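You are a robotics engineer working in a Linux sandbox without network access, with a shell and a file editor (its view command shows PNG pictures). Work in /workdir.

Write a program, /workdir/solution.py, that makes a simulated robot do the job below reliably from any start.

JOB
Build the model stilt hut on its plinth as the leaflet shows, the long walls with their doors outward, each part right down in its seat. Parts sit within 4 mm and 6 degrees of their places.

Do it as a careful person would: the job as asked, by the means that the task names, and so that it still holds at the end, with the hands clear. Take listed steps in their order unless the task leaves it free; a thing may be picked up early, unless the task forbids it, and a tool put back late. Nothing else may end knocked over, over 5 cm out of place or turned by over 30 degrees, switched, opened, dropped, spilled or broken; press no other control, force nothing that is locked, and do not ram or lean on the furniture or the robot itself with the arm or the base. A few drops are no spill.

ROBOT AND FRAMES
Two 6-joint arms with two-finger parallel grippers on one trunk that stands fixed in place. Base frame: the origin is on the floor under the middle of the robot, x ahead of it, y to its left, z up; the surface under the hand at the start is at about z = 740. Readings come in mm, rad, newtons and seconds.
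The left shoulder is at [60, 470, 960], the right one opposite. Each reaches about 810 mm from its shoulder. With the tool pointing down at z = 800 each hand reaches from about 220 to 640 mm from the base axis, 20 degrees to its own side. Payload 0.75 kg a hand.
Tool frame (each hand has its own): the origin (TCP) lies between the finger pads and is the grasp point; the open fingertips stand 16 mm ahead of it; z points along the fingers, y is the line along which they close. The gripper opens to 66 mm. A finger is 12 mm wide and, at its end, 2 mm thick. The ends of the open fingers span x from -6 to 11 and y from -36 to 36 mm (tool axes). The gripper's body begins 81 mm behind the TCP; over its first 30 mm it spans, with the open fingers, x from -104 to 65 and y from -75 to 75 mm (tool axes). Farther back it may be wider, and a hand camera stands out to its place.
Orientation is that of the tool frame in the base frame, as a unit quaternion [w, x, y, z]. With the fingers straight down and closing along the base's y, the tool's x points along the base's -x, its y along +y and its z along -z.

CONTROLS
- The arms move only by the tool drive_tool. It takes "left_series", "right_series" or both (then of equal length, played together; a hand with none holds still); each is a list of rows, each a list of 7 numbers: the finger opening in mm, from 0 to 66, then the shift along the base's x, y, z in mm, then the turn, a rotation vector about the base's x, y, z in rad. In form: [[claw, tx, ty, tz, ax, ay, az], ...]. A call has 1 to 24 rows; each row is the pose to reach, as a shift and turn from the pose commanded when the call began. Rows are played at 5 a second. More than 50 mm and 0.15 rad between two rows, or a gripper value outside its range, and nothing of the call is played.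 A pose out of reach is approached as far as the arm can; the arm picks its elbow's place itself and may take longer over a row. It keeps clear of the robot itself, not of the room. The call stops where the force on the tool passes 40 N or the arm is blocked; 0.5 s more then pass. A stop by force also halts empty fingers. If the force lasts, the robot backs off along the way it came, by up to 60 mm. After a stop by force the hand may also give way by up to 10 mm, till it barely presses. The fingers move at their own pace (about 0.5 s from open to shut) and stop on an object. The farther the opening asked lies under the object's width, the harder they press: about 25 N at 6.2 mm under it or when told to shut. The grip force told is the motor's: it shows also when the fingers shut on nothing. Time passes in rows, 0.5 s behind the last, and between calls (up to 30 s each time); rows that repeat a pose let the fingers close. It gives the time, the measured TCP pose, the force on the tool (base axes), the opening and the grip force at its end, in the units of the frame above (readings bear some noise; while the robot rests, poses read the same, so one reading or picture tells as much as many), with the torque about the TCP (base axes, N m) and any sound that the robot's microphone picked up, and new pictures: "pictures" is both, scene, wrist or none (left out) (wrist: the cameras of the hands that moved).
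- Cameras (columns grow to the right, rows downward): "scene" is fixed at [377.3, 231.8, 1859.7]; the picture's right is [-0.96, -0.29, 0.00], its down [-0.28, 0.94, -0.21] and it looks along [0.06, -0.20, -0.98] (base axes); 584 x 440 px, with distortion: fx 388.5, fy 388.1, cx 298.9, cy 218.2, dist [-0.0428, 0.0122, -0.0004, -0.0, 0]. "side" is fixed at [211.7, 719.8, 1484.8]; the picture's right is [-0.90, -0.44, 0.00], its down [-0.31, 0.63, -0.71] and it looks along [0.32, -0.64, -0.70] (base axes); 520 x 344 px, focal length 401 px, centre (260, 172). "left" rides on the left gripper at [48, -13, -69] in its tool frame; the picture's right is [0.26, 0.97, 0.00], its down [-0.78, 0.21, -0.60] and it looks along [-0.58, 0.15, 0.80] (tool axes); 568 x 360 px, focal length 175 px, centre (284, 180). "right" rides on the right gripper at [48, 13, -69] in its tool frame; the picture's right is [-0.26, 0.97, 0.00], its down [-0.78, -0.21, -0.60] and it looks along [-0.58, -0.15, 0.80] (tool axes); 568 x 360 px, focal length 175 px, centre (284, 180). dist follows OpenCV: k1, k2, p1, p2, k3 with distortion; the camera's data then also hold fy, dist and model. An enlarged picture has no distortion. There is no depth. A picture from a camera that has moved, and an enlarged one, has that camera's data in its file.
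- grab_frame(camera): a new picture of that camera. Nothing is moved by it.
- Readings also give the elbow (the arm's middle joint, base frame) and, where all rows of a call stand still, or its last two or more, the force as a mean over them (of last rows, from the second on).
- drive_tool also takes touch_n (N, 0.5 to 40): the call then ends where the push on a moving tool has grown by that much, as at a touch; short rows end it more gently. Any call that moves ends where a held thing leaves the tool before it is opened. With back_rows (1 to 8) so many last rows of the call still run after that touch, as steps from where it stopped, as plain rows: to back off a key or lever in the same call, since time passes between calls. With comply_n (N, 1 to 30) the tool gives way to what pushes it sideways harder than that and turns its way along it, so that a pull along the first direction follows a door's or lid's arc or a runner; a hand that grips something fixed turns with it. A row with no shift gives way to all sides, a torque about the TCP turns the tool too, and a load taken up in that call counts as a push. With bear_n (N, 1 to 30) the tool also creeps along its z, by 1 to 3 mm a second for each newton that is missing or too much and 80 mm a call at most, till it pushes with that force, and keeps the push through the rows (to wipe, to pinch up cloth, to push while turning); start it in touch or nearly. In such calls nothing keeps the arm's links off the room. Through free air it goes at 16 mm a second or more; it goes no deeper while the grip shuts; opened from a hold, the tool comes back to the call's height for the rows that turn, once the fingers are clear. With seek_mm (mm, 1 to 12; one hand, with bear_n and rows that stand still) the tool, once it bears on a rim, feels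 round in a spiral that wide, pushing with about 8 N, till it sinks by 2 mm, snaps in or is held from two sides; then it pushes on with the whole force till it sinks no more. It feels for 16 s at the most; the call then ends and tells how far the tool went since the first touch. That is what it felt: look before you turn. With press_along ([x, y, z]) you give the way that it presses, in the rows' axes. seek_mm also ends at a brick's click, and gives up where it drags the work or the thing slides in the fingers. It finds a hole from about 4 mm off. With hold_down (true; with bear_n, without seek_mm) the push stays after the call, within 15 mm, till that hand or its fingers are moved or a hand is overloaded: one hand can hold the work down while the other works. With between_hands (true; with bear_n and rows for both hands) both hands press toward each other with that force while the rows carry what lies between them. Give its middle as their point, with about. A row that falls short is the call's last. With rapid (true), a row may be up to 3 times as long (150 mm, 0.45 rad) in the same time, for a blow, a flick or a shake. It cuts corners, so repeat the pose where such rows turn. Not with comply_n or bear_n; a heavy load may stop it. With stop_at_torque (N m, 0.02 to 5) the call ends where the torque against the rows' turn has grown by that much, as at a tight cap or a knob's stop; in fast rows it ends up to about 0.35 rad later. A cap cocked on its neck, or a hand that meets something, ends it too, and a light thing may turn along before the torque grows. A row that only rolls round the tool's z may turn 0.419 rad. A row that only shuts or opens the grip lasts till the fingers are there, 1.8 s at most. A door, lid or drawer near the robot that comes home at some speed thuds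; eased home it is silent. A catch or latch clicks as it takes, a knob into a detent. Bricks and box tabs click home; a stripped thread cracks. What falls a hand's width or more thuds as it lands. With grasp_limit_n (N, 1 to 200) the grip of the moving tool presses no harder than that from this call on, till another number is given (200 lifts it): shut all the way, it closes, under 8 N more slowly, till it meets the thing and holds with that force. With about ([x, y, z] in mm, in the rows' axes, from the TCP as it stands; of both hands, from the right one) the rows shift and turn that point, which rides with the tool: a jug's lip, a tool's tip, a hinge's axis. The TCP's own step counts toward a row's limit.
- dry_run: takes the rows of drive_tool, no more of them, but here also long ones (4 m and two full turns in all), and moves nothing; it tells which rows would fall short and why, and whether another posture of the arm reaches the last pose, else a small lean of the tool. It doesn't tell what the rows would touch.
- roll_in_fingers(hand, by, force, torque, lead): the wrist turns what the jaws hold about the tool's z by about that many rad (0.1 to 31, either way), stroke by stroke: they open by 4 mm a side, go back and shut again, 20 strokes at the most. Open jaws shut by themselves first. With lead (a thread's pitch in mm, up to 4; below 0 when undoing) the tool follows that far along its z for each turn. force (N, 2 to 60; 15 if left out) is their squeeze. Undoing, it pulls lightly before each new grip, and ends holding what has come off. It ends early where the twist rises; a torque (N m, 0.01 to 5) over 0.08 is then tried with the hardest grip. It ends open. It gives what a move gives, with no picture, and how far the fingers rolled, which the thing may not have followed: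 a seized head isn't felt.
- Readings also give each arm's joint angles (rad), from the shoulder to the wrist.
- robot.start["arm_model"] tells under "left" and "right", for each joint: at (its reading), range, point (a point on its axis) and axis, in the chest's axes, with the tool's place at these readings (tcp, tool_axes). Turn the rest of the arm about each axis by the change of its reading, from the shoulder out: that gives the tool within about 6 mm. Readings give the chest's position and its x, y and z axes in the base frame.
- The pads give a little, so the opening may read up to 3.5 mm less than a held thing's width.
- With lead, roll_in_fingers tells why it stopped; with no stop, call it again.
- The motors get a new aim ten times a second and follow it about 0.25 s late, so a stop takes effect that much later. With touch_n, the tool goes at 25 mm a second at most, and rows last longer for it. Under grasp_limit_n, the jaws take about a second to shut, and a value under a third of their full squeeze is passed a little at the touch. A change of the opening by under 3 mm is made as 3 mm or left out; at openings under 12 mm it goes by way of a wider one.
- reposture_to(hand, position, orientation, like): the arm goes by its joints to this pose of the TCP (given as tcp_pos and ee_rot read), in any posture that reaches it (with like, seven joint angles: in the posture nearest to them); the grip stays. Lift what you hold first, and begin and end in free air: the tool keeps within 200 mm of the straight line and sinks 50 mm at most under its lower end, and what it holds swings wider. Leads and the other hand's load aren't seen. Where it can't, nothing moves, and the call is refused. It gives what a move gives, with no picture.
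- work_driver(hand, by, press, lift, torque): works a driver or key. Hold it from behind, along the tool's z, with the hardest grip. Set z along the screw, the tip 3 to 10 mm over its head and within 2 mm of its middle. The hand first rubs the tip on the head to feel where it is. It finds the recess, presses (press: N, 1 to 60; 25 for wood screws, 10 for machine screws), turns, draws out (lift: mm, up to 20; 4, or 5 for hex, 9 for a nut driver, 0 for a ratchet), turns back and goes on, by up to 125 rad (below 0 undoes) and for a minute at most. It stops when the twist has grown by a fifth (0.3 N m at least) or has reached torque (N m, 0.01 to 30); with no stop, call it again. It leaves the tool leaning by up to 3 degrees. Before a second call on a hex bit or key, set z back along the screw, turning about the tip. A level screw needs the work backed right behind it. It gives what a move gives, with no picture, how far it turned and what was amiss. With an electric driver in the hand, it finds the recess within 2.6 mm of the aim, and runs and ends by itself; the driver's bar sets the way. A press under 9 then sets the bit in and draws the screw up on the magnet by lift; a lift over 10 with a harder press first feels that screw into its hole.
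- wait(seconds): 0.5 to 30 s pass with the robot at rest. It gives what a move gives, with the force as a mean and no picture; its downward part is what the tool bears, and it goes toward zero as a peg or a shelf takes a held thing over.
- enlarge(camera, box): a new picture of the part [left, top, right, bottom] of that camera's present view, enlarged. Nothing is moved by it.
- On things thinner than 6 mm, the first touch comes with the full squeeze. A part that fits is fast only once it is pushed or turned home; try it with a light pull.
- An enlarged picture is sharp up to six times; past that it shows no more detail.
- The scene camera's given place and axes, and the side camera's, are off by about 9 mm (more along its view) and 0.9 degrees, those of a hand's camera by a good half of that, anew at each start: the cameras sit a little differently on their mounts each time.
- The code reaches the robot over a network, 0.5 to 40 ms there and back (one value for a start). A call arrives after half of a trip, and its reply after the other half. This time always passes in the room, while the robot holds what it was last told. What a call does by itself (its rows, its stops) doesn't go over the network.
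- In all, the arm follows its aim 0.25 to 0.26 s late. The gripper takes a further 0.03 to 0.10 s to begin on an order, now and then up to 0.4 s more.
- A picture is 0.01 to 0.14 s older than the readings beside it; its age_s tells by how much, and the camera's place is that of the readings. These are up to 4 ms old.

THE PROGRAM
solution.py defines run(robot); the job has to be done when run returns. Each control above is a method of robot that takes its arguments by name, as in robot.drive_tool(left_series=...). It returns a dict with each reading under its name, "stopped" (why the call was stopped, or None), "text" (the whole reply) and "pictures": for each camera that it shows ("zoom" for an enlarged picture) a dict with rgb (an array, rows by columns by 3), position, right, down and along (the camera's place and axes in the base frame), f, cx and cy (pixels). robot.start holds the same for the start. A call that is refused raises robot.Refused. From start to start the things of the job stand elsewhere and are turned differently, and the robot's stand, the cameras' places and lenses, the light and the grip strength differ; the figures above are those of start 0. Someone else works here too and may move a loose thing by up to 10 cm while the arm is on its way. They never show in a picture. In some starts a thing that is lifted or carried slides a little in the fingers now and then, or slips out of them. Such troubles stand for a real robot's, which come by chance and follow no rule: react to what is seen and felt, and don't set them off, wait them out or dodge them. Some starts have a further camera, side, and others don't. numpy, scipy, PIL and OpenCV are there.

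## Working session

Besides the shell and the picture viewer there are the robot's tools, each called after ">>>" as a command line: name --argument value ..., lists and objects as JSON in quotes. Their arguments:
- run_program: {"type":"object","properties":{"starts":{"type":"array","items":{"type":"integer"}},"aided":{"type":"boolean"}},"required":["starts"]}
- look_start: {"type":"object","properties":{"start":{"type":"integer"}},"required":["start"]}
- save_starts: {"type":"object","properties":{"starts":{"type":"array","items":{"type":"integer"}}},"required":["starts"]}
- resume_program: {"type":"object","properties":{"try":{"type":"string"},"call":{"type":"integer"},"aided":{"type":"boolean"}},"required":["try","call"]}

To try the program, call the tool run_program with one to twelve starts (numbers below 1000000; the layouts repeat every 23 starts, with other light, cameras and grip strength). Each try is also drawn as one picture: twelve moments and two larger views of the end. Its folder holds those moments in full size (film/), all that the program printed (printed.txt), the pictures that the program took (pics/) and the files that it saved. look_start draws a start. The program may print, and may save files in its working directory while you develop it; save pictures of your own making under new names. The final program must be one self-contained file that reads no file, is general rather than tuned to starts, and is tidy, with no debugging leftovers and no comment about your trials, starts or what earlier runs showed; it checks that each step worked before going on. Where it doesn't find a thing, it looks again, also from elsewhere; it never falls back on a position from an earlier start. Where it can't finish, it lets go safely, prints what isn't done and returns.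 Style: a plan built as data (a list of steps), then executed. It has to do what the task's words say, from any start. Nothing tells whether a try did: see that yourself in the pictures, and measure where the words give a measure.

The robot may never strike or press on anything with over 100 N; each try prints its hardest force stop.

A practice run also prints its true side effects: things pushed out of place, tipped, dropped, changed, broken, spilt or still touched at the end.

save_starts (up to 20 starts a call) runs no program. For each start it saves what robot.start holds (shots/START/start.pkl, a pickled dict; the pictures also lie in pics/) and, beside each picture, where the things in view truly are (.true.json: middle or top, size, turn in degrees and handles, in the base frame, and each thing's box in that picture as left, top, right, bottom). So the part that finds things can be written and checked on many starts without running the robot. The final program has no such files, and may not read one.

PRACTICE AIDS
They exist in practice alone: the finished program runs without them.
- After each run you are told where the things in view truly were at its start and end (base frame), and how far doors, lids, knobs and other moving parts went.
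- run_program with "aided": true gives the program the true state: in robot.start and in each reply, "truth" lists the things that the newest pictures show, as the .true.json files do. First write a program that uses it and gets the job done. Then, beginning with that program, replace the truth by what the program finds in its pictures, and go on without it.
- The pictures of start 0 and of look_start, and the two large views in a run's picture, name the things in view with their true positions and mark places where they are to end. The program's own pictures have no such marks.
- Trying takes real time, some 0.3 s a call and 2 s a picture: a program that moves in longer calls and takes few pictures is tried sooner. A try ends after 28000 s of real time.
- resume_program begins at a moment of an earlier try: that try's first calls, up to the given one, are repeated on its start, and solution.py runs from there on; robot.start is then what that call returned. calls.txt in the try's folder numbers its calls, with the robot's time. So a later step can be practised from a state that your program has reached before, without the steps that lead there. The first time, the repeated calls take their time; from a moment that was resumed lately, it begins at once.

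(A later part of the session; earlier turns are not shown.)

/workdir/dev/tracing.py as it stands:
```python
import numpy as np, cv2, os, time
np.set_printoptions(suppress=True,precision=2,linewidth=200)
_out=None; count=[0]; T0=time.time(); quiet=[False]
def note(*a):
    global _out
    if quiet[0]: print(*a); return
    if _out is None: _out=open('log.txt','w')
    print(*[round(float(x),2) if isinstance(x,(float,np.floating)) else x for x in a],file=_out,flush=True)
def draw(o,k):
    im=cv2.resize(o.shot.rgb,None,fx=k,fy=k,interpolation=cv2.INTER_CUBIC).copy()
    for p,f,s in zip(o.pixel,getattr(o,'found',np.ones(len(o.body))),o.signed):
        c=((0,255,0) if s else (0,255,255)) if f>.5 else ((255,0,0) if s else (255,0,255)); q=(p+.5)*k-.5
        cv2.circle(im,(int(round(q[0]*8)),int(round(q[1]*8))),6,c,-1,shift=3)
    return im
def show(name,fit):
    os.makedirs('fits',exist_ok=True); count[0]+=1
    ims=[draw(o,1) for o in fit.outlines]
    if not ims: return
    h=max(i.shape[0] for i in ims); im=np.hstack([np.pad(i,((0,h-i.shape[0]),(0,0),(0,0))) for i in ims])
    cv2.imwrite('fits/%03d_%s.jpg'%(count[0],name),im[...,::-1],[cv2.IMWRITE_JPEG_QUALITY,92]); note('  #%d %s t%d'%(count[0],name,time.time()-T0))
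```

```bash
cd /workdir; cat dev/m5_find.py dev/m6_arm.py
```

```text
from m3_kit import *
from m4_vision import *
# ---------------------------------------------------------------- finding things in a picture


def camera_pose(picture):
    axes = np.array([picture["right"], picture["down"], picture["along"]]).T
    return pose(picture["position"], Rotation.from_matrix(axes).as_matrix())


def stitch(whole, tiles):
    """One large picture from enlarged parts of a view, all as bright as the whole view."""
    f = max(tile["f"] for tile in tiles)
    spans = [(np.array([[0, 0], t["rgb"].shape[1::-1]]) - (t["cx"], t["cy"])) * f / t["f"] for t in tiles]
    low, high = np.floor(np.min(spans, (0, 1))), np.ceil(np.max(spans, (0, 1)))
    size = tuple(int(n) for n in high - low)

    def lay(picture, layer):
        scale = f / picture["f"]
        shift = -low - 0.5 - scale * (np.array([picture["cx"], picture["cy"]]) - 0.5)
        return cv2.warpAffine(layer, np.c_[scale * np.eye(2), shift], size, flags=cv2.INTER_CUBIC)

    guide = lay(whole, whole["rgb"])
    rgb, best = guide.copy(), np.zeros(size[::-1], np.uint8)
    for tile in tiles:
        rows, columns = np.indices(tile["rgb"].shape[:2])
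        depth = np.minimum(np.minimum(rows, rows[::-1]), np.minimum(columns, columns[:, ::-1]))
        laid, inner = lay(tile, tile["rgb"]), lay(tile, np.clip(depth - 2, 0, 255).astype(np.uint8))
        fair = (inner > 0) & (guide[..., 1] > 40)
        gain = np.median(guide[fair][::7] / (laid[fair][::7] + 0.5), axis=0) if fair.any() else 1.0
        rgb[inner > best] = np.clip(laid[inner > best] * gain, 0, 255)
        best = np.maximum(best, inner)
    return dict(rgb=rgb, f=f, cx=-low[0], cy=-low[1])


def tint_of(colour):
    """Redness, blueness and brightness, as logarithms."""
    log = np.log(np.asarray(colour, np.float32) + DARK_LEVEL)
    return np.stack([log[..., 0] - log[..., 1], log[..., 2] - log[..., 1], log[..., 1]], -1)


class Tints:
    """How much each pixel of a shot looks like each material, from -1 to 1, judged against the table's colour."""

    def __init__(self, shot, distance):
        self.shot, self.maps = shot, {}
        self.step = max(1, round(1.6 * shot.f / distance))
        tint = tint_of(cv2.resize(shot.rgb, None, fx=1 / self.step, fy=1 / self.step, interpolation=cv2.INTER_AREA))
        spots = shot.project([(x, y, TABLE_Z) for x in range(320, 800, 10) for y in range(-520, 520, 10)])
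        cells = self.cells(spots[shot.holds(spots, 4)], tint.shape)
        v, u = np.indices(tint.shape[:2], np.float32) / tint.shape[1] - 0.4
        terms = np.stack([np.ones_like(u), u, v, u * u, u * v, v * v], -1)
        samples, at, trend = tint[cells], terms[cells], np.zeros((6, 3))
        greyish = (abs(samples[:, :2] - tint_of(PALETTE[0])[:2]).max(1) < 0.13) & (samples[:, 2] > 4.3)
        level = np.median(samples[greyish], axis=0) if greyish.any() else tint_of(PALETTE[0])
        for width in (0.05, 0.035, 0.025, 0.02):
            weight = np.exp(-0.5 * np.square((samples - level - at @ trend) / (width, width, 4 * width)).sum(1))[:, None]
            trend = np.linalg.solve(at.T @ (weight * at) + 0.1 * np.eye(6), at.T @ (weight * (samples - level)))
        self.tint = tint - level - terms @ trend.astype(np.float32)
        self.unlike_table = self.misfit(0, 0.025, 0.6, 0.05)
        self.open = np.ones(tint.shape[:2], np.float32)
        self.maps[MATERIALS.index("white")] = self.whiteness()

    def cells(self, pixels, shape):
        cells = np.rint((pixels + 0.5) / self.step - 0.5).astype(int)
        return np.clip(cells[..., 1], 0, shape[0] - 1), np.clip(cells[..., 0], 0, shape[1] - 1)

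    def misfit(self, material, width, shade, shine):
        own = tint_of(PALETTE[material]) - tint_of(PALETTE[0])
        gap = self.tint - own
        width = width + 0.2 * norm(own[:2])
        too_far = np.maximum(0, np.maximum(gap[..., 2] - shine, -gap[..., 2] - shade))
        return (gap[..., 0] ** 2 + gap[..., 1] ** 2) / width ** 2 + (too_far / 0.06) ** 2

    def whiteness(self):
        """White is brighter than the table or, in the shade, warmer than the table's shadows."""
        red, blue, bright = self.tint.transpose(2, 0, 1)
        apart = (red - blue + np.where(bright > 0, 0.6, 0.14) * bright - 0.04) / 0.035
        plain = np.minimum((0.3 - (red - blue) - 0.3 * np.maximum(bright, 0)) / 0.05, (0.12 - abs(red + blue + 0.02)) / 0.04)
        return np.clip(np.minimum(np.maximum(apart, -0.6), np.minimum(plain, (bright + 0.9) / 0.2)), -1, 1)

    def likeness(self, material):
        if material not in self.maps:
            misfit = self.misfit(material, 0.05, 0.75, 0.2 if PALETTE[material, 1] > 100 else 0.4)
            self.maps[material] = np.clip(np.minimum(1.2 - misfit / 4, (self.unlike_table - misfit - 1) / 3), -1, 1)
        return self.maps[material]

    def cover(self, bodies):
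        """Leaves out the pixels that these bodies account for."""
        self.open[:] = 1
        for body in bodies:
            view = inverse(self.shot.frame.world) @ body.world
            for solid in body.shape.solids:
                corners = apply(view, solid.corners)
                if corners[:, 2].min() > 5:
                    cells = np.rint((self.shot.pixels(corners) + 0.5) / self.step - 0.5).astype(np.int32)
                    cv2.fillConvexPoly(self.open, cv2.convexHull(cells), 0)

    def read(self, materials, pixels):
        """Likeness at pixels (tries x points x 2) to the material of each point; 0 where nothing can be told."""
        rows, columns = self.cells(pixels, self.tint.shape)
        out = np.zeros(rows.shape, np.float32)
        for material in np.unique(materials):
            some = materials == material
            out[:, some] = self.likeness(material)[rows[:, some], columns[:, some]]
        return out * self.open[rows, columns] * self.shot.holds(pixels)

    def table_pose(self):
        """The pose of the table top, from the near side of the largest patch of its colour."""
        bare = cv2.morphologyEx((self.unlike_table < 3).astype(np.uint8), cv2.MORPH_OPEN, np.ones((3, 3)))
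        _, labels, stats, _ = cv2.connectedComponentsWithStats(bare, connectivity=4)
        rows, columns = np.nonzero(labels == 1 + stats[1:, cv2.CC_STAT_AREA].argmax())
        points = self.shot.on_level((np.c_[columns, rows] + 0.5) * self.step - 0.5, TABLE_Z)
        yaw = (cv2.minAreaRect(points[:, :2].astype(np.float32))[2] * DEG + math.pi / 4) % (math.pi / 2) - math.pi / 4
        low, high = np.percentile(points @ rot_z(yaw), (0.1, 99.9), axis=0)
        return upright(0, 0, TABLE_Z, yaw) @ pose((low[0] + SHAPES["table"].high[0], (low[1] + high[1]) / 2, 0))


class Stamp:
    """The pixels that a body covers in a shot and those just round it, with their materials."""

    def __init__(self, shot, body, others=(), count=500):
        self.anchor = shot.project(apply(body.world, body.shape.core))
        corners = shot.project(apply(body.world, body.shape.corners))
        low, high = corners.min(0), corners.max(0)
        pitch = math.sqrt(cv2.contourArea(cv2.convexHull(corners.astype(np.float32))) / count * 2.5) + 1e-3
        pitch = max(pitch, (high - low).max() / 60)
        grid = np.stack(np.meshgrid(*(np.arange(a - 2.2 * pitch, b + 2.2 * pitch, pitch) for a, b in zip(low, high))), -1)
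        pixels = grid.reshape(-1, 2)
        alone = Hits(shot, [body], pixels)
        hits = Hits(shot, [body] + [o for o in others if o is not body], pixels) if others else alone
        inside = (hits.body == 0) & (shot.holds(pixels) if others else True)
        self.in_view = inside.sum() / ((alone.body == 0).sum() + 1e-9)
        self.materials = hits.material[inside]
        counts = np.bincount(self.materials, minlength=1)
        self.main, self.weights = counts.argmax(), 1 / np.sqrt(counts[self.materials] + 0.1 * counts.max())
        round_it = cv2.dilate(inside.reshape(grid.shape[:2]).astype(np.uint8), np.ones((3, 3))).ravel() > 0
        self.inner, self.outer = pixels[inside] - self.anchor, pixels[round_it & (hits.material <= 0)] - self.anchor

    def scores(self, tints, anchors):
        """How well the colours fit with the body's middle at these pixels."""
        inner = tints.read(self.materials, anchors[:, None] + self.inner)
        outer = tints.read(np.full(len(self.outer), self.main), anchors[:, None] + self.outer)
        return inner @ self.weights / (self.weights.sum() + 1e-9) - np.maximum(outer, 0).sum(1) / (len(self.outer) + 1e-9)


def likely_poses(tints, kind, rests, spots, count):
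    """The poses whose colours fit best, of a thing in any of these resting poses with its middle over any of these spots."""
    shot, shape, found = tints.shot, SHAPES[kind], []
    promise = cv2.dilate(cv2.blur(tints.likeness(shape.solids[0].material) * tints.open, (3, 3)), np.ones((11, 11)))
    for rest in rests:
        middle = apply(rest, shape.core)
        points = np.c_[spots, np.full(len(spots), middle[2])]
        anchors = shot.project(points)
        hopeful = (promise[tints.cells(anchors, promise.shape)] > 0.4) & shot.holds(anchors)
        points, anchors = points[hopeful], anchors[hopeful]
        blocks = np.unique(points[:, :2] // 130, axis=0, return_inverse=True)[1].ravel()
        turns = int(np.clip(2 * math.pi * norm(np.ptp(apply(rest, shape.corners), axis=0)[:2]) / 16, 16, 48)) // 4 * 4
        needed = turns // 2 if kind in TWOFOLD and rest[2, 2] > 0.99 else turns
        for block, turn in itertools.product(np.unique(blocks), range(needed)):
            rows = np.flatnonzero(blocks == block)
            centred = upright(0, 0, 0, 2 * math.pi * turn / turns) @ shifted(rest, -middle)
            stamp = Stamp(shot, Body(kind, shape, shifted(centred, points[rows].mean(0))), count=250)
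            scores = stamp.scores(tints, anchors[rows])
            found += [(scores[i], shifted(centred, points[rows[i]])) for i in np.argsort(-scores)[:12] if scores[i] > 0.1]
    found.sort(key=lambda item: -item[0])
    kept = []
    for score, place in found:
        rivals = [other for other in kept if norm(apply(other, shape.core) - apply(place, shape.core)) < 0.4 * shape.radius]
        if len(rivals) < 4 and all(norm(other[:3, :3] - place[:3, :3]) > 0.7 for other in rivals):
            kept.append(place)
            if len(kept) == count:
                break
    return kept
from m5_find import *
# ---------------------------------------------------------------- one arm

UPPER_ARM, FOREARM, HAND_LENGTH = np.array([59.4, 0, 300]), 300.1, 199.9
LOWEST = np.array([-3.05, -1.815, 0.46, -3.05, -1.83, -3.05])
HIGHEST = np.array([3.05, 1.22, 3.1, 3.05, 2.2, 3.05])
WIDEST = 66.0
STIFFNESS = np.array([43.0, 265, 227, 10, 37, 10.4])


def finger_shape(side):
    mirrored = lambda outline, z: [(x, side * y, z) for x, y in outline]
    tip = mirrored(rectangle(-2.6, 7.3, 0.2, 1.75), 16)
    root = [(-16.1, 3.8), (15.9, 2.0), (15.5, 19.2), (-13.3, 19.2)]
    behind = [mirrored(rectangle(-18, 18, 0, 22), -22), mirrored(rectangle(-26, 26, 0, 42), -81)]
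    return Shape([Solid([tip, mirrored(root, -24)], "black", round_=True), Solid(behind, "black", drawn=False)])


class Kinematics:
    """Joint angles to tool poses and back, in the frame of the shoulder."""

    def __init__(self, side):
        self.sign = -side

    def links(self, q):
        s = self.sign
        upper = rot_z(s * q[0]) @ rot_y(q[1])
        fore = upper @ rot_y(q[2])
        wrist = fore @ rot_z(s * q[3])
        tool = wrist @ rot_y(q[4]) @ rot_z(s * q[5])
        elbow = upper @ UPPER_ARM
        centre = elbow + FOREARM * fore[:, 2]
        axes = np.array([s * UP, upper[:, 1], upper[:, 1], s * fore[:, 2], wrist[:, 1], s * tool[:, 2]])
        return pose(centre + HAND_LENGTH * tool[:, 2], tool), axes, np.array([0 * UP, 0 * UP, elbow, centre, centre, centre])

    def forward(self, q):
        return self.links(q)[0]

    def jacobian(self, q):
        tool, axes, pivots = self.links(q)
        return np.vstack([np.cross(axes, tool[:3, 3] - pivots).T, axes.T])

    def backward(self, tools):
        """Joint angles for tool poses (... x 4 x 4); out of reach, the elbow's lies under its range."""
        centre = tools[..., :3, 3] - HAND_LENGTH * tools[..., :3, 2]
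        upper, crook = norm(UPPER_ARM), math.atan2(UPPER_ARM[0], UPPER_ARM[2])
        cosine = (np.square(centre).sum(-1) - upper ** 2 - FOREARM ** 2) / (2 * upper * FOREARM)
        bend = np.arccos(np.clip(cosine, -1, 1))
        swing = np.arctan2(centre[..., 1], centre[..., 0])
        lift = (np.arctan2(np.hypot(centre[..., 0], centre[..., 1]), centre[..., 2])
                - np.arctan2(FOREARM * np.sin(bend), upper + FOREARM * np.cos(bend)) - crook)
        c, s, pitch = np.cos(swing), np.sin(swing), lift + bend + crook
        fore = np.stack([np.stack([c * np.cos(pitch), s * np.cos(pitch), -np.sin(pitch)], -1), np.stack([-s, c, 0 * c], -1),
                         np.stack([c * np.sin(pitch), s * np.sin(pitch), np.cos(pitch)], -1)], -2)
        w = fore @ tools[..., :3, :3]
        return np.stack([self.sign * swing, lift, bend + crook, self.sign * np.arctan2(w[..., 1, 2], w[..., 0, 2]),
                         np.arccos(np.clip(w[..., 2, 2], -1, 1)), self.sign * np.arctan2(w[..., 2, 1], -w[..., 2, 0])], -1)


class Calibration:
    """The true joint zeros, shoulder pose and camera mount, fitted to where the hand camera saw itself."""

    SPREAD = np.r_[[0.008] * 3, [0.03] * 3, 14, 14, 1.5, 0.005, 0.005, 0.009, [5.0] * 3, [0.007] * 3]

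    def __init__(self, kinematics, shoulder, mount):
        self.kinematics, self.given_shoulder, self.given_mount = kinematics, shoulder, mount
        self.sightings, self.covariance = [], np.diag(self.SPREAD ** 2)
        self.adopt(np.zeros(18))

    def adopt(self, errors):
        self.errors, self.zero = errors, errors[:6]
        self.shoulder, self.mount = self.given_shoulder @ nudge(errors[6:12]), self.given_mount @ nudge(errors[12:])

    def tool(self, q):
        return self.shoulder @ self.kinematics.forward(q + self.zero)

    def joints(self, tools):
        return self.kinematics.backward(inverse(self.shoulder) @ tools) - self.zero

    def camera(self, q):
        """The camera's pose and how its twist depends on the errors; for q None, its pose on the tool."""
        if q is None:
            return self.mount, np.eye(18)[12:]
        tool, axes, pivots = self.kinematics.links(q + self.zero)
        camera = tool @ self.mount
        turning = lambda axes, pivots: np.c_[np.cross(axes, camera[:3, 3] - pivots) @ camera[:3, :3], axes @ camera[:3, :3]]
        slope = np.vstack([turning(axes, pivots), np.c_[camera[:3, :3], np.zeros((3, 3))], turning(np.eye(3), 0), np.eye(6)])
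        return self.shoulder @ camera, slope.T

    def doubt(self, q):
        slope = self.camera(q)[1]
        return slope @ self.covariance @ slope.T

    def learn(self, q, seen, covariance):
        self.sightings = self.sightings[:8] + self.sightings[8:][-40:] + [(q, seen, np.linalg.inv(covariance))]
        for rounds in range(3):
            information = np.diag(self.SPREAD ** -2.0)
            pull = -information @ self.errors
            for q, seen, weight in self.sightings:
                camera, slope = self.camera(q)
                miss = twist_between(camera, seen)
                weight = weight / (1 + miss @ weight @ miss / 20 * (rounds > 0))
                information, pull = information + slope.T @ weight @ slope, pull + slope.T @ weight @ miss
            self.covariance = np.linalg.inv(information)
            self.adopt(self.errors + self.covariance @ pull)


class Slack:
    """How far each joint's command has to lead it, either way, before it moves: a middle and a half width."""

    JERK = np.array([0.0015, 0.0025, 0.003, 0.0025, 0.003, 0.003])

    def __init__(self):
        self.state = np.array([[0, 0.003], [-0.015, 0.012], [-0.005, 0.007], [0, 0.004], [-0.002, 0.004], [0, 0.004]])
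        self.covariance = np.array([np.diag([0.006 ** 2, 0.005 ** 2])] * 6)

    def lead(self, ways):
        return self.state[:, 0] + ways * np.maximum(self.state[:, 1], 0)

    def loosen(self, travel):
        self.covariance += np.diag([0.0005 ** 2 + (0.006 * travel) ** 2, 0.0002 ** 2 + (0.002 * travel) ** 2])

    def learn(self, ways, lag, moved):
        """Takes in by how much the joints lagged behind their commands at the end of a move."""
        for j in np.flatnonzero(ways):
            row, went = np.array([1.0, ways[j]]), moved[j] * ways[j] > 0.001
            miss = lag[j] - row @ self.state[j]
            if went or miss * ways[j] > 0:
                gain = self.covariance[j] @ row / (row @ self.covariance[j] @ row + self.JERK[j] ** 2)
                self.state[j] += gain * miss
                self.covariance[j] -= went * np.outer(gain, row @ self.covariance[j])


class Arm:
    def __init__(self, robot, name):
        self.robot, self.name, self.side = robot, name, 1 if name == "left" else -1
        self.kinematics, self.slack = Kinematics(self.side), Slack()
        self.shoulder = pose((60, 470 * self.side, 960))
        self.command, self.opening = self.read_pose(robot.start), WIDEST
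        mount = inverse(self.command) @ camera_pose(robot.start["pictures"][name])
        self.truth = Calibration(self.kinematics, self.shoulder, mount)
        self.hand, self.bias = Frame(np.eye(4)), np.eye(4)
        self.camera = Frame(mount, self.hand)
        self.fingers = [Body("finger", finger_shape(s), np.eye(4), self.hand) for s in BOTH]
        self.read(robot.start)

    def read_pose(self, reply):
        w, x, y, z = reply[self.name + "_ee_rot"]
        return pose(reply[self.name + "_tcp_pos"], Rotation.from_quat([x, y, z, w]).as_matrix())

    def read(self, reply):
        """Takes the joint angles from a reply, refined by the finer reading of the tool's place."""
        q = np.delete(reply[self.name + "_joint angles"], 2)
        miss = gap_between(self.shoulder @ self.kinematics.forward(q), self.read_pose(reply))
        weight = 1 / np.array([0.1] * 3 + [0.0013] * 3)
        slope = self.kinematics.jacobian(q) * weight[:, None]
        self.q = q + np.linalg.solve(slope.T @ slope + np.eye(6) / 0.0007 ** 2, slope.T @ (miss * weight))
        self.width, self.reply = reply[self.name + "_grip_width"], reply
        self.update()

    def update(self):
        self.hand.local, self.camera.local = self.truth.tool(self.q) @ self.bias, self.truth.mount
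        for side, finger in zip(BOTH, self.fingers):
            finger.local = pose((0, side * self.width / 2, 0))

    def joints(self, tools):
        return self.truth.joints(tools @ inverse(self.bias))

    def send(self, commands, **options):
        """Plays joint commands as rows, with more rows between those that lie too far apart."""
        tools, last = [], self.kinematics.backward(inverse(self.shoulder) @ self.command)
        for q in commands:
            gap = gap_between(self.kinematics.forward(last), self.kinematics.forward(q))
            count = math.ceil(max(norm(gap[:3]) / 44, norm(gap[3:]) / 0.13, 0.1))
            tools += [self.shoulder @ self.kinematics.forward(step) for step in np.linspace(last, q, count + 1)[1:]]
            last = q
        while tools:
            batch, tools = tools[:24], tools[24:]
            rows = [[float(self.opening), *map(float, gap_between(self.command, tool))] for tool in batch]
            reply = self.robot.drive_tool(**{self.name + "_series": rows}, **options)
            self.read(reply)
            self.command = batch[-1]
            if reply["stopped"]:
                self.command = self.read_pose(reply)
                return reply["stopped"]
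        return None

    def follow(self, path, learn=True, hold=0):
        """Moves through joint angles, each joint's command leading it by its slack."""
        start, at, commands = self.q, self.q, []
        ways = np.zeros(6)
        lead = self.kinematics.backward(inverse(self.shoulder) @ self.command) - self.q
        for q in path:
            moving = abs(q - at) > 0.0007
            ways, at = np.where(moving, np.sign(q - at), ways), np.where(moving, q, at)
            commands.append(q + np.where(ways, self.slack.lead(ways), np.clip(lead, self.slack.lead(-0.8), self.slack.lead(0.8))))
        stopped = self.send(commands + [commands[-1]] * hold)
        self.slack.loosen(norm((self.q - start)[:5]))
        if learn and not stopped:
            self.slack.learn(ways, commands[-1] - self.q, self.q - start if len(path) < 9 else ways)
        return stopped

    def repost(self, q):
        """Goes to a posture by the robot's own means, after which the commanded pose is known exactly."""
        tool = self.shoulder @ self.kinematics.forward(q)
        x, y, z, w = Rotation.from_matrix(tool[:3, :3]).as_quat()
        self.read(self.robot.reposture_to(hand=self.name, position=tool[:3, 3].tolist(), orientation=[w, x, y, z],
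                                          like=np.insert(q, 2, 0).tolist()))
        self.command = tool
```

```bash
cd /workdir; cat dev/m7_site.py dev/m8_plan.py
```

```text
from m6_arm import *
from tracing import note, show  # dev
# ---------------------------------------------------------------- what stands where

STANDING = [upright(0, 0, TABLE_Z)]


def planar(body, shift, turn, rise=0.05, lean=0.05):
    """Covariance, in a body's own axes, of sliding and turning on a level surface."""
    axes = np.kron(np.eye(2), body.world[:3, :3])
    return axes.T @ spread(shift, turn, rise, lean) @ axes


def footprint(body):
    return cv2.convexHull(apply(body.world, body.shape.corners)[:, :2].astype(np.float32))


class Site:
    """The table and the things on it, as the cameras show them."""

    def __init__(self, robot):
        self.robot, self.lenses = robot, robot.start["pictures"]
        self.scene = Frame(camera_pose(self.lenses["scene"]))
        self.table = Body("table", SHAPES["table"], upright(570, 0, TABLE_Z))
        self.things = []

    def named(self, *kinds):
        return [thing for thing in self.things if thing.name in kinds]

    @property
    def plinth(self):
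        return self.named("plinth")[0]

    def enlarge(self, camera, middle, zoom):
        size = np.array(self.lenses[camera]["rgb"].shape[1::-1])
        part = np.rint(size / zoom).astype(int)
        corner = np.clip(np.rint(middle - part / 2).astype(int), 0, size - part)
        return self.robot.enlarge(camera=camera, box=[*corner.tolist(), *(corner + part).tolist()])["pictures"]["zoom"]

    def overview(self):
        """A sharp picture of the whole table from the scene camera, and its tints."""
        whole = self.robot.grab_frame(camera="scene")["pictures"]["scene"]
        shot, distance = Shot(whole, self.scene), norm(self.scene.world[:3, 3] - self.table.world[:3, 3])
        zoom = float(np.clip(distance / shot.f, 2, 3.5))
        area = [(x, y, 0) for x in range(-340, 341, 20) for y in range(-700, 701, 20)]
        wanted = shot.project(apply(self.table.world, area + [(x, y, 260) for x in (200, 280) for y in range(-300, 301, 20)]))
        pitch = 0.9 * shot.size / zoom
        wanted = wanted[shot.holds(wanted)]
        cells = np.unique((wanted - wanted.min(0)) // pitch, axis=0)
        tiles = [self.enlarge("scene", wanted.min(0) + (cell + 0.5) * pitch, zoom) for cell in cells]
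        shot = Shot(stitch(whole, tiles), self.scene)
        return shot, Tints(shot, distance)

    def spots(self, pitch):
        grid = [(x, y, 0) for x in range(-304, 305, pitch) for y in range(-604, 605, pitch)]
        return apply(self.table.world, grid)[:, :2]

    def rate(self, tints, body, shift=4.0, turn=6.0):
        """Fits a body to the picture and tells how well its edges and colours agree, up to 2."""
        others = [thing for thing in self.things if thing is not body] + [self.table]
        fit = Fit([(tints.shot, [body])], {body: planar(body, shift, turn)}, others).search((3.0,), 300, 150).settle((6, 3))
        stamp = Stamp(tints.shot, body, others)
        return (fit.support(body)[0] + float(stamp.scores(tints, stamp.anchor[None])[0])) * min(1.0, 0.3 + stamp.in_view)

    def find(self, tints, kind, count, rests=STANDING, least=0.85):
        """Adds up to so many things of a kind that the picture shows and no known thing accounts for."""
        while count > 0:
            tints.cover(self.things)
            places = likely_poses(tints, kind, rests, self.spots(8 if kind == "plinth" else 4), 5 + 3 * count)
            taken = self.adopt(tints, [Body(kind, SHAPES[kind], place) for place in places], count, least)
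            count = count - taken if taken else 0

    def adopt(self, tints, hopefuls, count, least, **freedom):
        rated = sorted(((self.rate(tints, body, **freedom), body) for body in hopefuls), key=lambda item: -item[0])
        note(hopefuls and hopefuls[0].name, [(round(r, 2), *b.world[:2, 3].round().astype(int).tolist()) for r, b in rated[:count + 2]])  # dev
        taken = 0
        for rating, body in rated:
            if rating > max(least, 0.7 * rated[0][0]) and taken < count and not self.clashes(body):
                self.things.append(body)
                body.rating = rating  # dev
                taken += 1
        return taken

    def clashes(self, body):
        """Whether a body would stand where another one stands."""
        own = footprint(body)
        return any(cv2.intersectConvexConvex(own, footprint(other))[0] > 0.15 * cv2.contourArea(own)
                   for other in self.things if other is not body and not body.rides_on(other))

    def find_leaflet(self, shot):
        """Tries the stand all along the back of the table and keeps the place where its rim shows best."""
        leaflet = Body("leaflet", SHAPES["leaflet"], self.table.world @ upright(90, 0, 0))
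        corners = leaflet.shape.solids[0].corners[[0, 3, 7, 4]]
        rim = np.concatenate([np.linspace(a, b, 40)[2:-2] for a, b in zip(corners, np.roll(corners, -1, 0))]).reshape(4, -1, 3)
        places = [self.table.world @ upright(x, y, 0, yaw * DEG)
                  for x in range(20, 170, 5) for y in range(-250, 251, 6) for yaw in range(-6, 7, 2)]
        pixels = shot.project(np.einsum("nij,skj->nski", np.array(places), np.c_["-1", rim, np.ones((4, 36, 1))])[..., :3])
        across = unit(pixels[:, :, -1:] - pixels[:, :, :1])[..., ::-1] * (1, -1)
        slopes = [look_up(image, pixels.reshape(len(places), -1, 2)).reshape(-1, 4, 36, 3) for image in shot.slope(3.0)[:2]]
        change = np.linalg.norm(slopes[0] * across[..., :1] + slopes[1] * across[..., 1:], axis=-1)
        scores = np.sqrt((change / (change + 0.1)).mean(2) + 0.05).sum(1)
        results = []
        for i in np.argsort(-scores)[:12]:
            leaflet.local = places[i]
            fit = Fit([(shot, [leaflet])], {leaflet: planar(leaflet, 4, 1)}, self.things + [self.table]).settle((8, 4))
            results.append((fit.support(leaflet)[0] + scores[i], leaflet.local))
        note("leaflet", [(round(float(r), 2), *m[:2, 3].round().tolist()) for r, m in results[:5]])  # dev
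        leaflet.local = max(results, key=lambda item: item[0])[1]
        self.things.append(leaflet)

    def level_camera(self, shot):
        """Corrects the scene camera's height and lean by the known sizes of the things, which all stand on the table."""
        things = [thing for thing in self.things if thing.name != "leaflet"]
        free = {thing: planar(thing, 15, 2) for thing in things if thing.parent is None}
        free[self.scene] = planar(self.scene, 0.1, 0.01, 10, 0.7)
        Fit([(shot, things)], free, self.things + [self.table]).settle((6, 3, 3))

    def first_survey(self):
        shot, tints = self.overview()
        self.table.local = tints.table_pose()
        for kind in ("plinth", "rack"):
            self.find(tints, kind, 1)
        self.level_camera(shot)
        self.table.local = tints.table_pose()
        self.find_leaflet(shot)
        for rack in self.named("rack"):
            stilts = [Body("stilt", SHAPES["stilt"], pose((46 * i, 0, RACK_FLOOR)), rack) for i in range(-2, 3)]
            for stilt in stilts:
                stilt.home = stilt.local
            self.adopt(tints, stilts, KIT["stilt"], 0.7, shift=0.5, turn=0.1)
        for kind, count in KIT.items():
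            if kind != "stilt":
                self.find(tints, kind, count)
        self.level_camera(shot)
        self.table.local = tints.table_pose()
        show("survey", Fit([(shot, self.things + [self.table])], {}).settle((3,)))  # dev

    def hand_shot(self, arm, target=None, zoom=1.0):
        """A picture from a hand's camera, enlarged round a point if one is given."""
        if target is None:
            return Shot(self.robot.grab_frame(camera=arm.name)["pictures"][arm.name], arm.camera)
        middle = Shot(self.lenses[arm.name], arm.camera).project(target)
        return Shot(self.enlarge(arm.name, middle, zoom), arm.camera)

    def sight_fingers(self, arm):
        """Finds how the camera sits on the hand from the outline of the fingers."""
        shot = self.hand_shot(arm, apply(arm.hand.world, (0, 0, 0)), 2.0)
        free = {arm.camera: arm.truth.doubt(None) + spread(0.3, 0.1)}
        fit = Fit([(shot, arm.fingers)], free, [self.table]).search((12.0, 6.0, 3.0)).settle((8, 4, 3))
        support = fit.support(*arm.fingers)[0]
        show("fingers", fit)  # dev
        if support > 0.6:
            arm.truth.learn(None, *fit.evidence(arm.camera, spread(0.15, 0.1)))
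        arm.update()
        return support > 0.6

    def sight_room(self, arm):
        """Finds where a hand truly is from the things that its camera sees."""
        shot, best = self.hand_shot(arm), (0.0, None)
        things, doubt = [thing for thing in self.things if thing.name != "leaflet"], arm.truth.doubt(arm.q) + spread(1, 0.3)
        given, random = arm.camera.world, np.random.default_rng(1)
        for attempt in range(8):
            shot.frame = Frame(given @ nudge(random.multivariate_normal(np.zeros(6), doubt) * (attempt > 0)))
            fit = Fit([(shot, things)], {shot.frame: doubt}, self.things + arm.fingers + [self.table])
            support, count = fit.search((8.0, 5.0, 3.0)).settle((10, 4, 3)).support(*things)
            if support > best[0] and count > 60:
                best = support, fit.evidence(shot.frame, spread(0.4, 0.08))
            if best[0] > 0.68:
                break
        show("room", fit)  # dev
        note("room", attempt, round(best[0], 2), best[1] and twist_between(given, best[1][0]) * [1, 1, 1, 57, 57, 57])  # dev
        if best[0] > 0.55:
            arm.truth.learn(arm.q, *best[1])
        arm.update()
        return best[0] > 0.55
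from m7_site import *
# ---------------------------------------------------------------- room for the hand

FINGER_RINGS = [(16, -2.6, 7.3, 0.2, 1.75), (-24, -16.1, 16.5, 0.2, 19.5), (-52, -27, 27, 0.2, 29), (-78, -25, 25, 0.2, 39)]
REACH = 597.0
PLATFORM = Body("platform", Shape([box(-300, 195, -620, 620, 700, 838, "black", drawn=False)]), np.eye(4))


def skin(x0, x1, y0, y1, z0, z1, pitch):
    """Points all over a box."""
    lines = [np.linspace(a, b, math.ceil(abs(b - a) / pitch) + 1) for a, b in ((x0, x1), (y0, y1), (z0, z1))]
    points = np.stack(np.meshgrid(*lines), -1).reshape(-1, 3)
    on_face = ((points == (x0, y0, z0)) | (points == (x1, y1, z1)))[:, :2 + (z0 != z1)]
    return points[on_face.any(1)]


def finger_points():
    rings, heights = np.array(FINGER_RINGS[::-1]), (16, 13, 9, 5, 0, -5, -11, -17, -24, -31, -38, -45, -52, -60, -69, -78)
    one = np.vstack([skin(*(np.interp(z, rings[:, 0], column) for column in rings.T[1:]), z, z, 6 - z / 12) for z in heights])
    return np.vstack([one, one * (1, -1, 1)])


def palm_points(side):
    boxes = [(-32, 28, -79, 79, -108, -78), (28, 64, -13 * side - 13, -13 * side + 13, -97, -70),
             (-112, -58, -27, 27, -139, -99), (-58, 22, -34, 34, -139, -108), (-34, 34, -38, 38, -235, -139)]
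    return np.vstack([skin(*b, 16 if b[5] > -139 else 25) for b in boxes])


FINGER_POINTS, PALM_POINTS = finger_points(), {side: palm_points(side) for side in BOTH}


def placed(tools, points):
    return points @ tools[..., :3, :3].swapaxes(-1, -2) + tools[..., None, :3, 3]


def placed_fingers(tools, openings):
    apart = np.sign(FINGER_POINTS[:, 1:2]) * (np.reshape(openings, (-1, 1)) / 2 * tools[:, :3, 1])[:, None]
    return placed(tools, FINGER_POINTS) + apart


def forearms(arm, tools):
    """Points along the forearm for each tool pose."""
    wrist, lift = tools[:, :3, 3] - HAND_LENGTH * tools[:, :3, 2], arm.truth.joints(tools)[:, 1:2]
    outward, (a, _, b) = unit((wrist - arm.shoulder[:3, 3]) * (1, 1, 0)), UPPER_ARM
    elbow = arm.shoulder[:3, 3] + outward * (a * np.cos(lift) + b * np.sin(lift)) + UP * (b * np.cos(lift) - a * np.sin(lift))
    return np.linspace(wrist, elbow, 10, axis=1)


class Relief:
    """The height of all that stands on the table, on a grid of millimetres."""

    def __init__(self, bodies, low=(100, -760), size=(880, 1520)):
        self.low, self.grown = np.array(low), {0: np.full(size, TABLE_Z, np.float32)}
        for body in bodies:
            world = body.world
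            for solid in body.shape.solids:
                if not solid.paint:
                    self.raise_by(solid, world)

    def raise_by(self, solid, world):
        corners, height = apply(world, solid.corners)[:, :2] - self.low, self.grown[0]
        first, last = (np.clip(np.rint(c), 0, height.shape).astype(int) for c in (corners.min(0), corners.max(0) + 1))
        x, y = np.meshgrid(*(np.arange(a, b, dtype=np.float32) + c for a, b, c in zip(first, last, self.low)), indexing="ij")
        top, bottom = np.full(x.shape, np.inf), np.full(x.shape, -np.inf)
        for normal, offset in zip(solid.normals @ world[:3, :3].T, solid.offsets):
            level = (offset + normal @ world[:3, 3] - normal[0] * x - normal[1] * y) / math.copysign(max(abs(normal[2]), 1e-6), normal[2])
            top, bottom = (np.minimum(top, level), bottom) if math.copysign(1, normal[2]) > 0 else (top, np.maximum(bottom, level))
        cells = height[first[0]:last[0], first[1]:last[1]]
        cells[top >= bottom] = np.maximum(cells, top)[top >= bottom]

    def heights(self, points, margin):
        """The greatest height within a margin round each point."""
        pitch = 1 if margin < 9 else 4
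        if margin not in self.grown:
            cells = cv2.dilate(self.grown[0], np.ones((pitch, pitch)))[pitch // 2::pitch, pitch // 2::pitch]
            self.grown[margin] = cv2.dilate(cells, cv2.getStructuringElement(cv2.MORPH_ELLIPSE, (2 * (margin // pitch) + 1,) * 2))
        height = self.grown[margin]
        x, y = (np.clip(((points[..., i] - self.low[i] + 0.5) / pitch).astype(np.int32), 0, height.shape[i] - 1) for i in (0, 1))
        return height[x, y]

    def lift(self, points, margin, over):
        """By how much each cloud of points has to rise to keep a margin sideways and another one upward."""
        return (self.heights(points, margin) + over - points[..., 2]).max(-1)

    def hand_lift(self, arm, tools, openings, margin):
        return np.max([self.lift(placed_fingers(tools, openings), margin, 1.0), self.lift(forearms(arm, tools), 44, 45),
                       self.lift(placed(tools, PALM_POINTS[arm.side]), 8 if margin < 4 else 12, 2 + margin)], axis=0)


# ---------------------------------------------------------------- grasps

TILTS = np.array([0, 12, 23, 32, 40, 46, 51, 57]) * DEG
PAD = np.array([(2.35 + x - 0.06 * (16 - z), 0, z) for z in np.arange(-5, 16, 2.0) for x in np.arange(-11, 12, 2.0)
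                if abs(x) < 5 + 0.28 * (16 - z)])
TIP = np.array([2.35, 0, 16])


def grip(axis, x, y, z, yaw=0.0):
    """A box of a part whose two faces across this axis take the finger pads."""
    low, high = np.array([(-r, r) if np.isscalar(r) else r for r in (x, y, z)], float).T
    return upright(0, 0, 0, yaw) @ pose((low + high) / 2), (high - low) / 2, axis


GRIPS = dict(
    stilt=[grip(1, 3.5, 6.95, (30, 66), i * 15 * DEG) for i in range(12)],
    flag=[grip(1, 3.5, 6.9, (26, 60), i * 15 * DEG) for i in range(12)],
    beam=[grip(0, 8.95, 45, (0, BEAM_TOP)), grip(2, 8.95, 22, (0, BEAM_TOP))],
    deck=[grip(1, 60, 28.15, (0, DECK_TOP))],
    wall=[grip(1, 29, 7.05, (0, WALL_TOP)), grip(2, 22, 7.05, (0, WALL_TOP))],
    end=[grip(axis, 6.95, 20.65, (0, 49)) for axis in range(3)],
    railing=[grip(0, 5.85, 45, (24.1, 31.8)), grip(2, 5.85, 45, (0, 31.8))],
    roof=[grip(1, 27.6, 6.8, (33.9, 44.4)), grip(0, 27.85, 14, (0, 29)), grip(2, 27.6, 6.8, (0, 44.4))],
    boat=[grip(1, 20, 13, (0, 14.1)), grip(0, 13.8, 7.8, (14.1, 23.2)), grip(2, 13.8, 7.8, (0, 23.2))],
    stairs=[grip(0, 15, (-13, 30.2), (0, 29.6)), grip(0, 15, (4.5, 30.2), (20, 49.3))])


def poses_of(positions, rotation):
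    poses = np.tile(pose((0, 0, 0), rotation), (len(positions), 1, 1))
    poses[:, :3, 3] = positions
    return poses


def clear_of_itself(kind, place, tools, widths):
    """Whether the fingers, just off its faces, can come down on a part and leave it upward."""
    middle = apply(place, SHAPES[kind].middle)
    relief = Relief([Body(kind, SHAPES[kind], place)], np.rint(middle[:2] - 120), (240, 240))
    return (relief.lift(placed_fingers(tools, widths + 2.4), 0, 0.5) < 0) & (relief.lift(placed(tools, PALM_POINTS[1]), 8, 4) < 0)


class Grasps:
    """The ways to take a part that rests in some pose: tool poses in the part's frame, with widths and costs."""

    def __init__(self, kind, rest):
        found = [g for centre, half, axis in GRIPS[kind] if abs((rest @ centre)[2, axis]) < 0.2
                 for g in self.on_faces(kind, rest, rest @ centre, half, axis)]
        tools, widths, costs = (np.concatenate(column) for column in zip(*found)) if found else (np.zeros((0, 4, 4)), *np.zeros((2, 0)))
        keep = clear_of_itself(kind, rest, tools, widths)
        self.tools, self.widths, self.costs = inverse(rest) @ tools[keep], widths[keep], costs[keep]

    @staticmethod
    def on_faces(kind, rest, centre, half, axis):
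        level = unit(np.cross(centre[:3, axis], UP))
        length, height = abs(level @ centre[:3, :3]) @ half, abs(centre[2, :3]) @ half
        bites = sorted({min(bite, 2 * height - 1.2) for bite in (9, 15, 24)})
        steps = np.linspace(-1, 1, 2 * int(length // 11) + 1) * (length - 7) * (length >= 11)
        for tilt, way in itertools.product(np.union1d(-TILTS, TILTS), BOTH):
            closing = way * centre[:3, axis]
            ahead = math.sin(tilt) * level + math.cos(tilt) * np.cross(centre[:3, axis], level)
            rotation = np.array([np.cross(closing, ahead), closing, ahead]).T
            lowest = (rotation @ TIP)[2] - 5 * abs(rotation[2, 0])
            spots = np.array([centre[:3, 3] + (step - rotation @ (2, 0, 8) @ level) * level + (height - bite - lowest) * UP
                              for step in steps for bite in bites])
            tools = poses_of(spots, rotation)
            pads = placed(tools, PAD)
            on = (abs(placed(inverse(centre), pads)) <= half + 1e-6).all(-1)
            area = 4.0 * on.sum(1)
            touch = (pads * on[..., None]).sum(1) / (on.sum(1)[:, None] + 1e-9)
            lever = np.linalg.norm(touch - apply(rest, SHAPES[kind].core), axis=1)
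            cost = 70 / (area + 1) + (lever / 40) ** 2
            yield tools[area > 30], np.full(len(tools), 2 * half[axis])[area > 30], cost[area > 30]

    def varied(self, extra):
        """With extra costs added, the cheapest grasp of each orientation."""
        costs, other = self.costs + extra, copy.copy(self)
        order = np.argsort(costs)[:np.isfinite(costs).sum()]
        rows = order[np.sort(np.unique(np.round(self.tools[order, :3, :3] + 0.00123, 2), axis=0, return_index=True)[1])[:60]]
        other.tools, other.widths, other.costs = self.tools[rows], self.widths[rows], costs[rows]
        return other


def strain(arm, tools):
    """The cost of tool poses to an arm: infinite out of reach, high near the ends of the joints' ranges."""
    q = arm.truth.joints(tools) + arm.truth.zero
    room = np.minimum(q - LOWEST, HIGHEST - q)
    room[..., 4] = np.minimum(room[..., 4], q[..., 4] - 0.15)
    wrist = tools[..., :2, 3] - HAND_LENGTH * tools[..., :2, 2] - arm.shoulder[:2, 3]
    cost = 1.5 * np.exp(-np.maximum(room, 0) / 0.17).sum(-1) + 0.5 * (np.arccos(np.clip(-tools[..., 2, 2], -1, 1)) / (45 * DEG)) ** 2
    return np.where((room.min(-1) > 0.07) & (np.linalg.norm(wrist, axis=-1) > 170), cost, np.inf)


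def raised(tools, heights):
    tools = tools.copy()
    tools[..., 2, 3] += heights
    return tools


def lifted(arm, tool, height):
    """A tool pose raised, and drawn toward the shoulder as far as it takes to keep it in reach."""
    tool = raised(tool, height)
    wrist = tool[:3, 3] - HAND_LENGTH * tool[:3, 2] - arm.truth.shoulder[:3, 3]
    excess = norm(wrist[:2]) - math.sqrt(REACH ** 2 - wrist[2] ** 2)
    return shifted(tool, -max(excess, 0) * unit(wrist * (1, 1, 0)))


def rate_tools(arm, relief, tools, openings, rise, spare=0.0):
    """Costs of tool poses that the hand has to leave straight upward, and how far above each it may have to stay."""
    keys = np.round(np.c_[tools.reshape(-1, 16), openings] + 0.00123, 2)
    first, back = np.unique(keys, axis=0, return_index=True, return_inverse=True)[1:]
    tools, openings, back = tools[first], openings[first], back.ravel()
    cost, lift = np.maximum(strain(arm, tools), strain(arm, raised(tools, rise))), np.zeros(len(tools))
    rows = np.flatnonzero(np.isfinite(cost))
    extra = np.full(len(tools), np.inf)
    for margin, penalty in ((2, 1.2), (4, 0.4), (7, 0.0)):
        needed = np.maximum(relief.hand_lift(arm, tools[rows], openings[rows], margin), 0)
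        rows, needed = rows[needed <= spare], needed[needed <= spare]
        price = penalty + 0.5 * (needed > 0) + 1.5 * needed / max(spare, 1)
        better = price < extra[rows]
        extra[rows[better]], lift[rows[better]] = price[better], needed[better]
    return (cost + extra)[back], lift[back]
```

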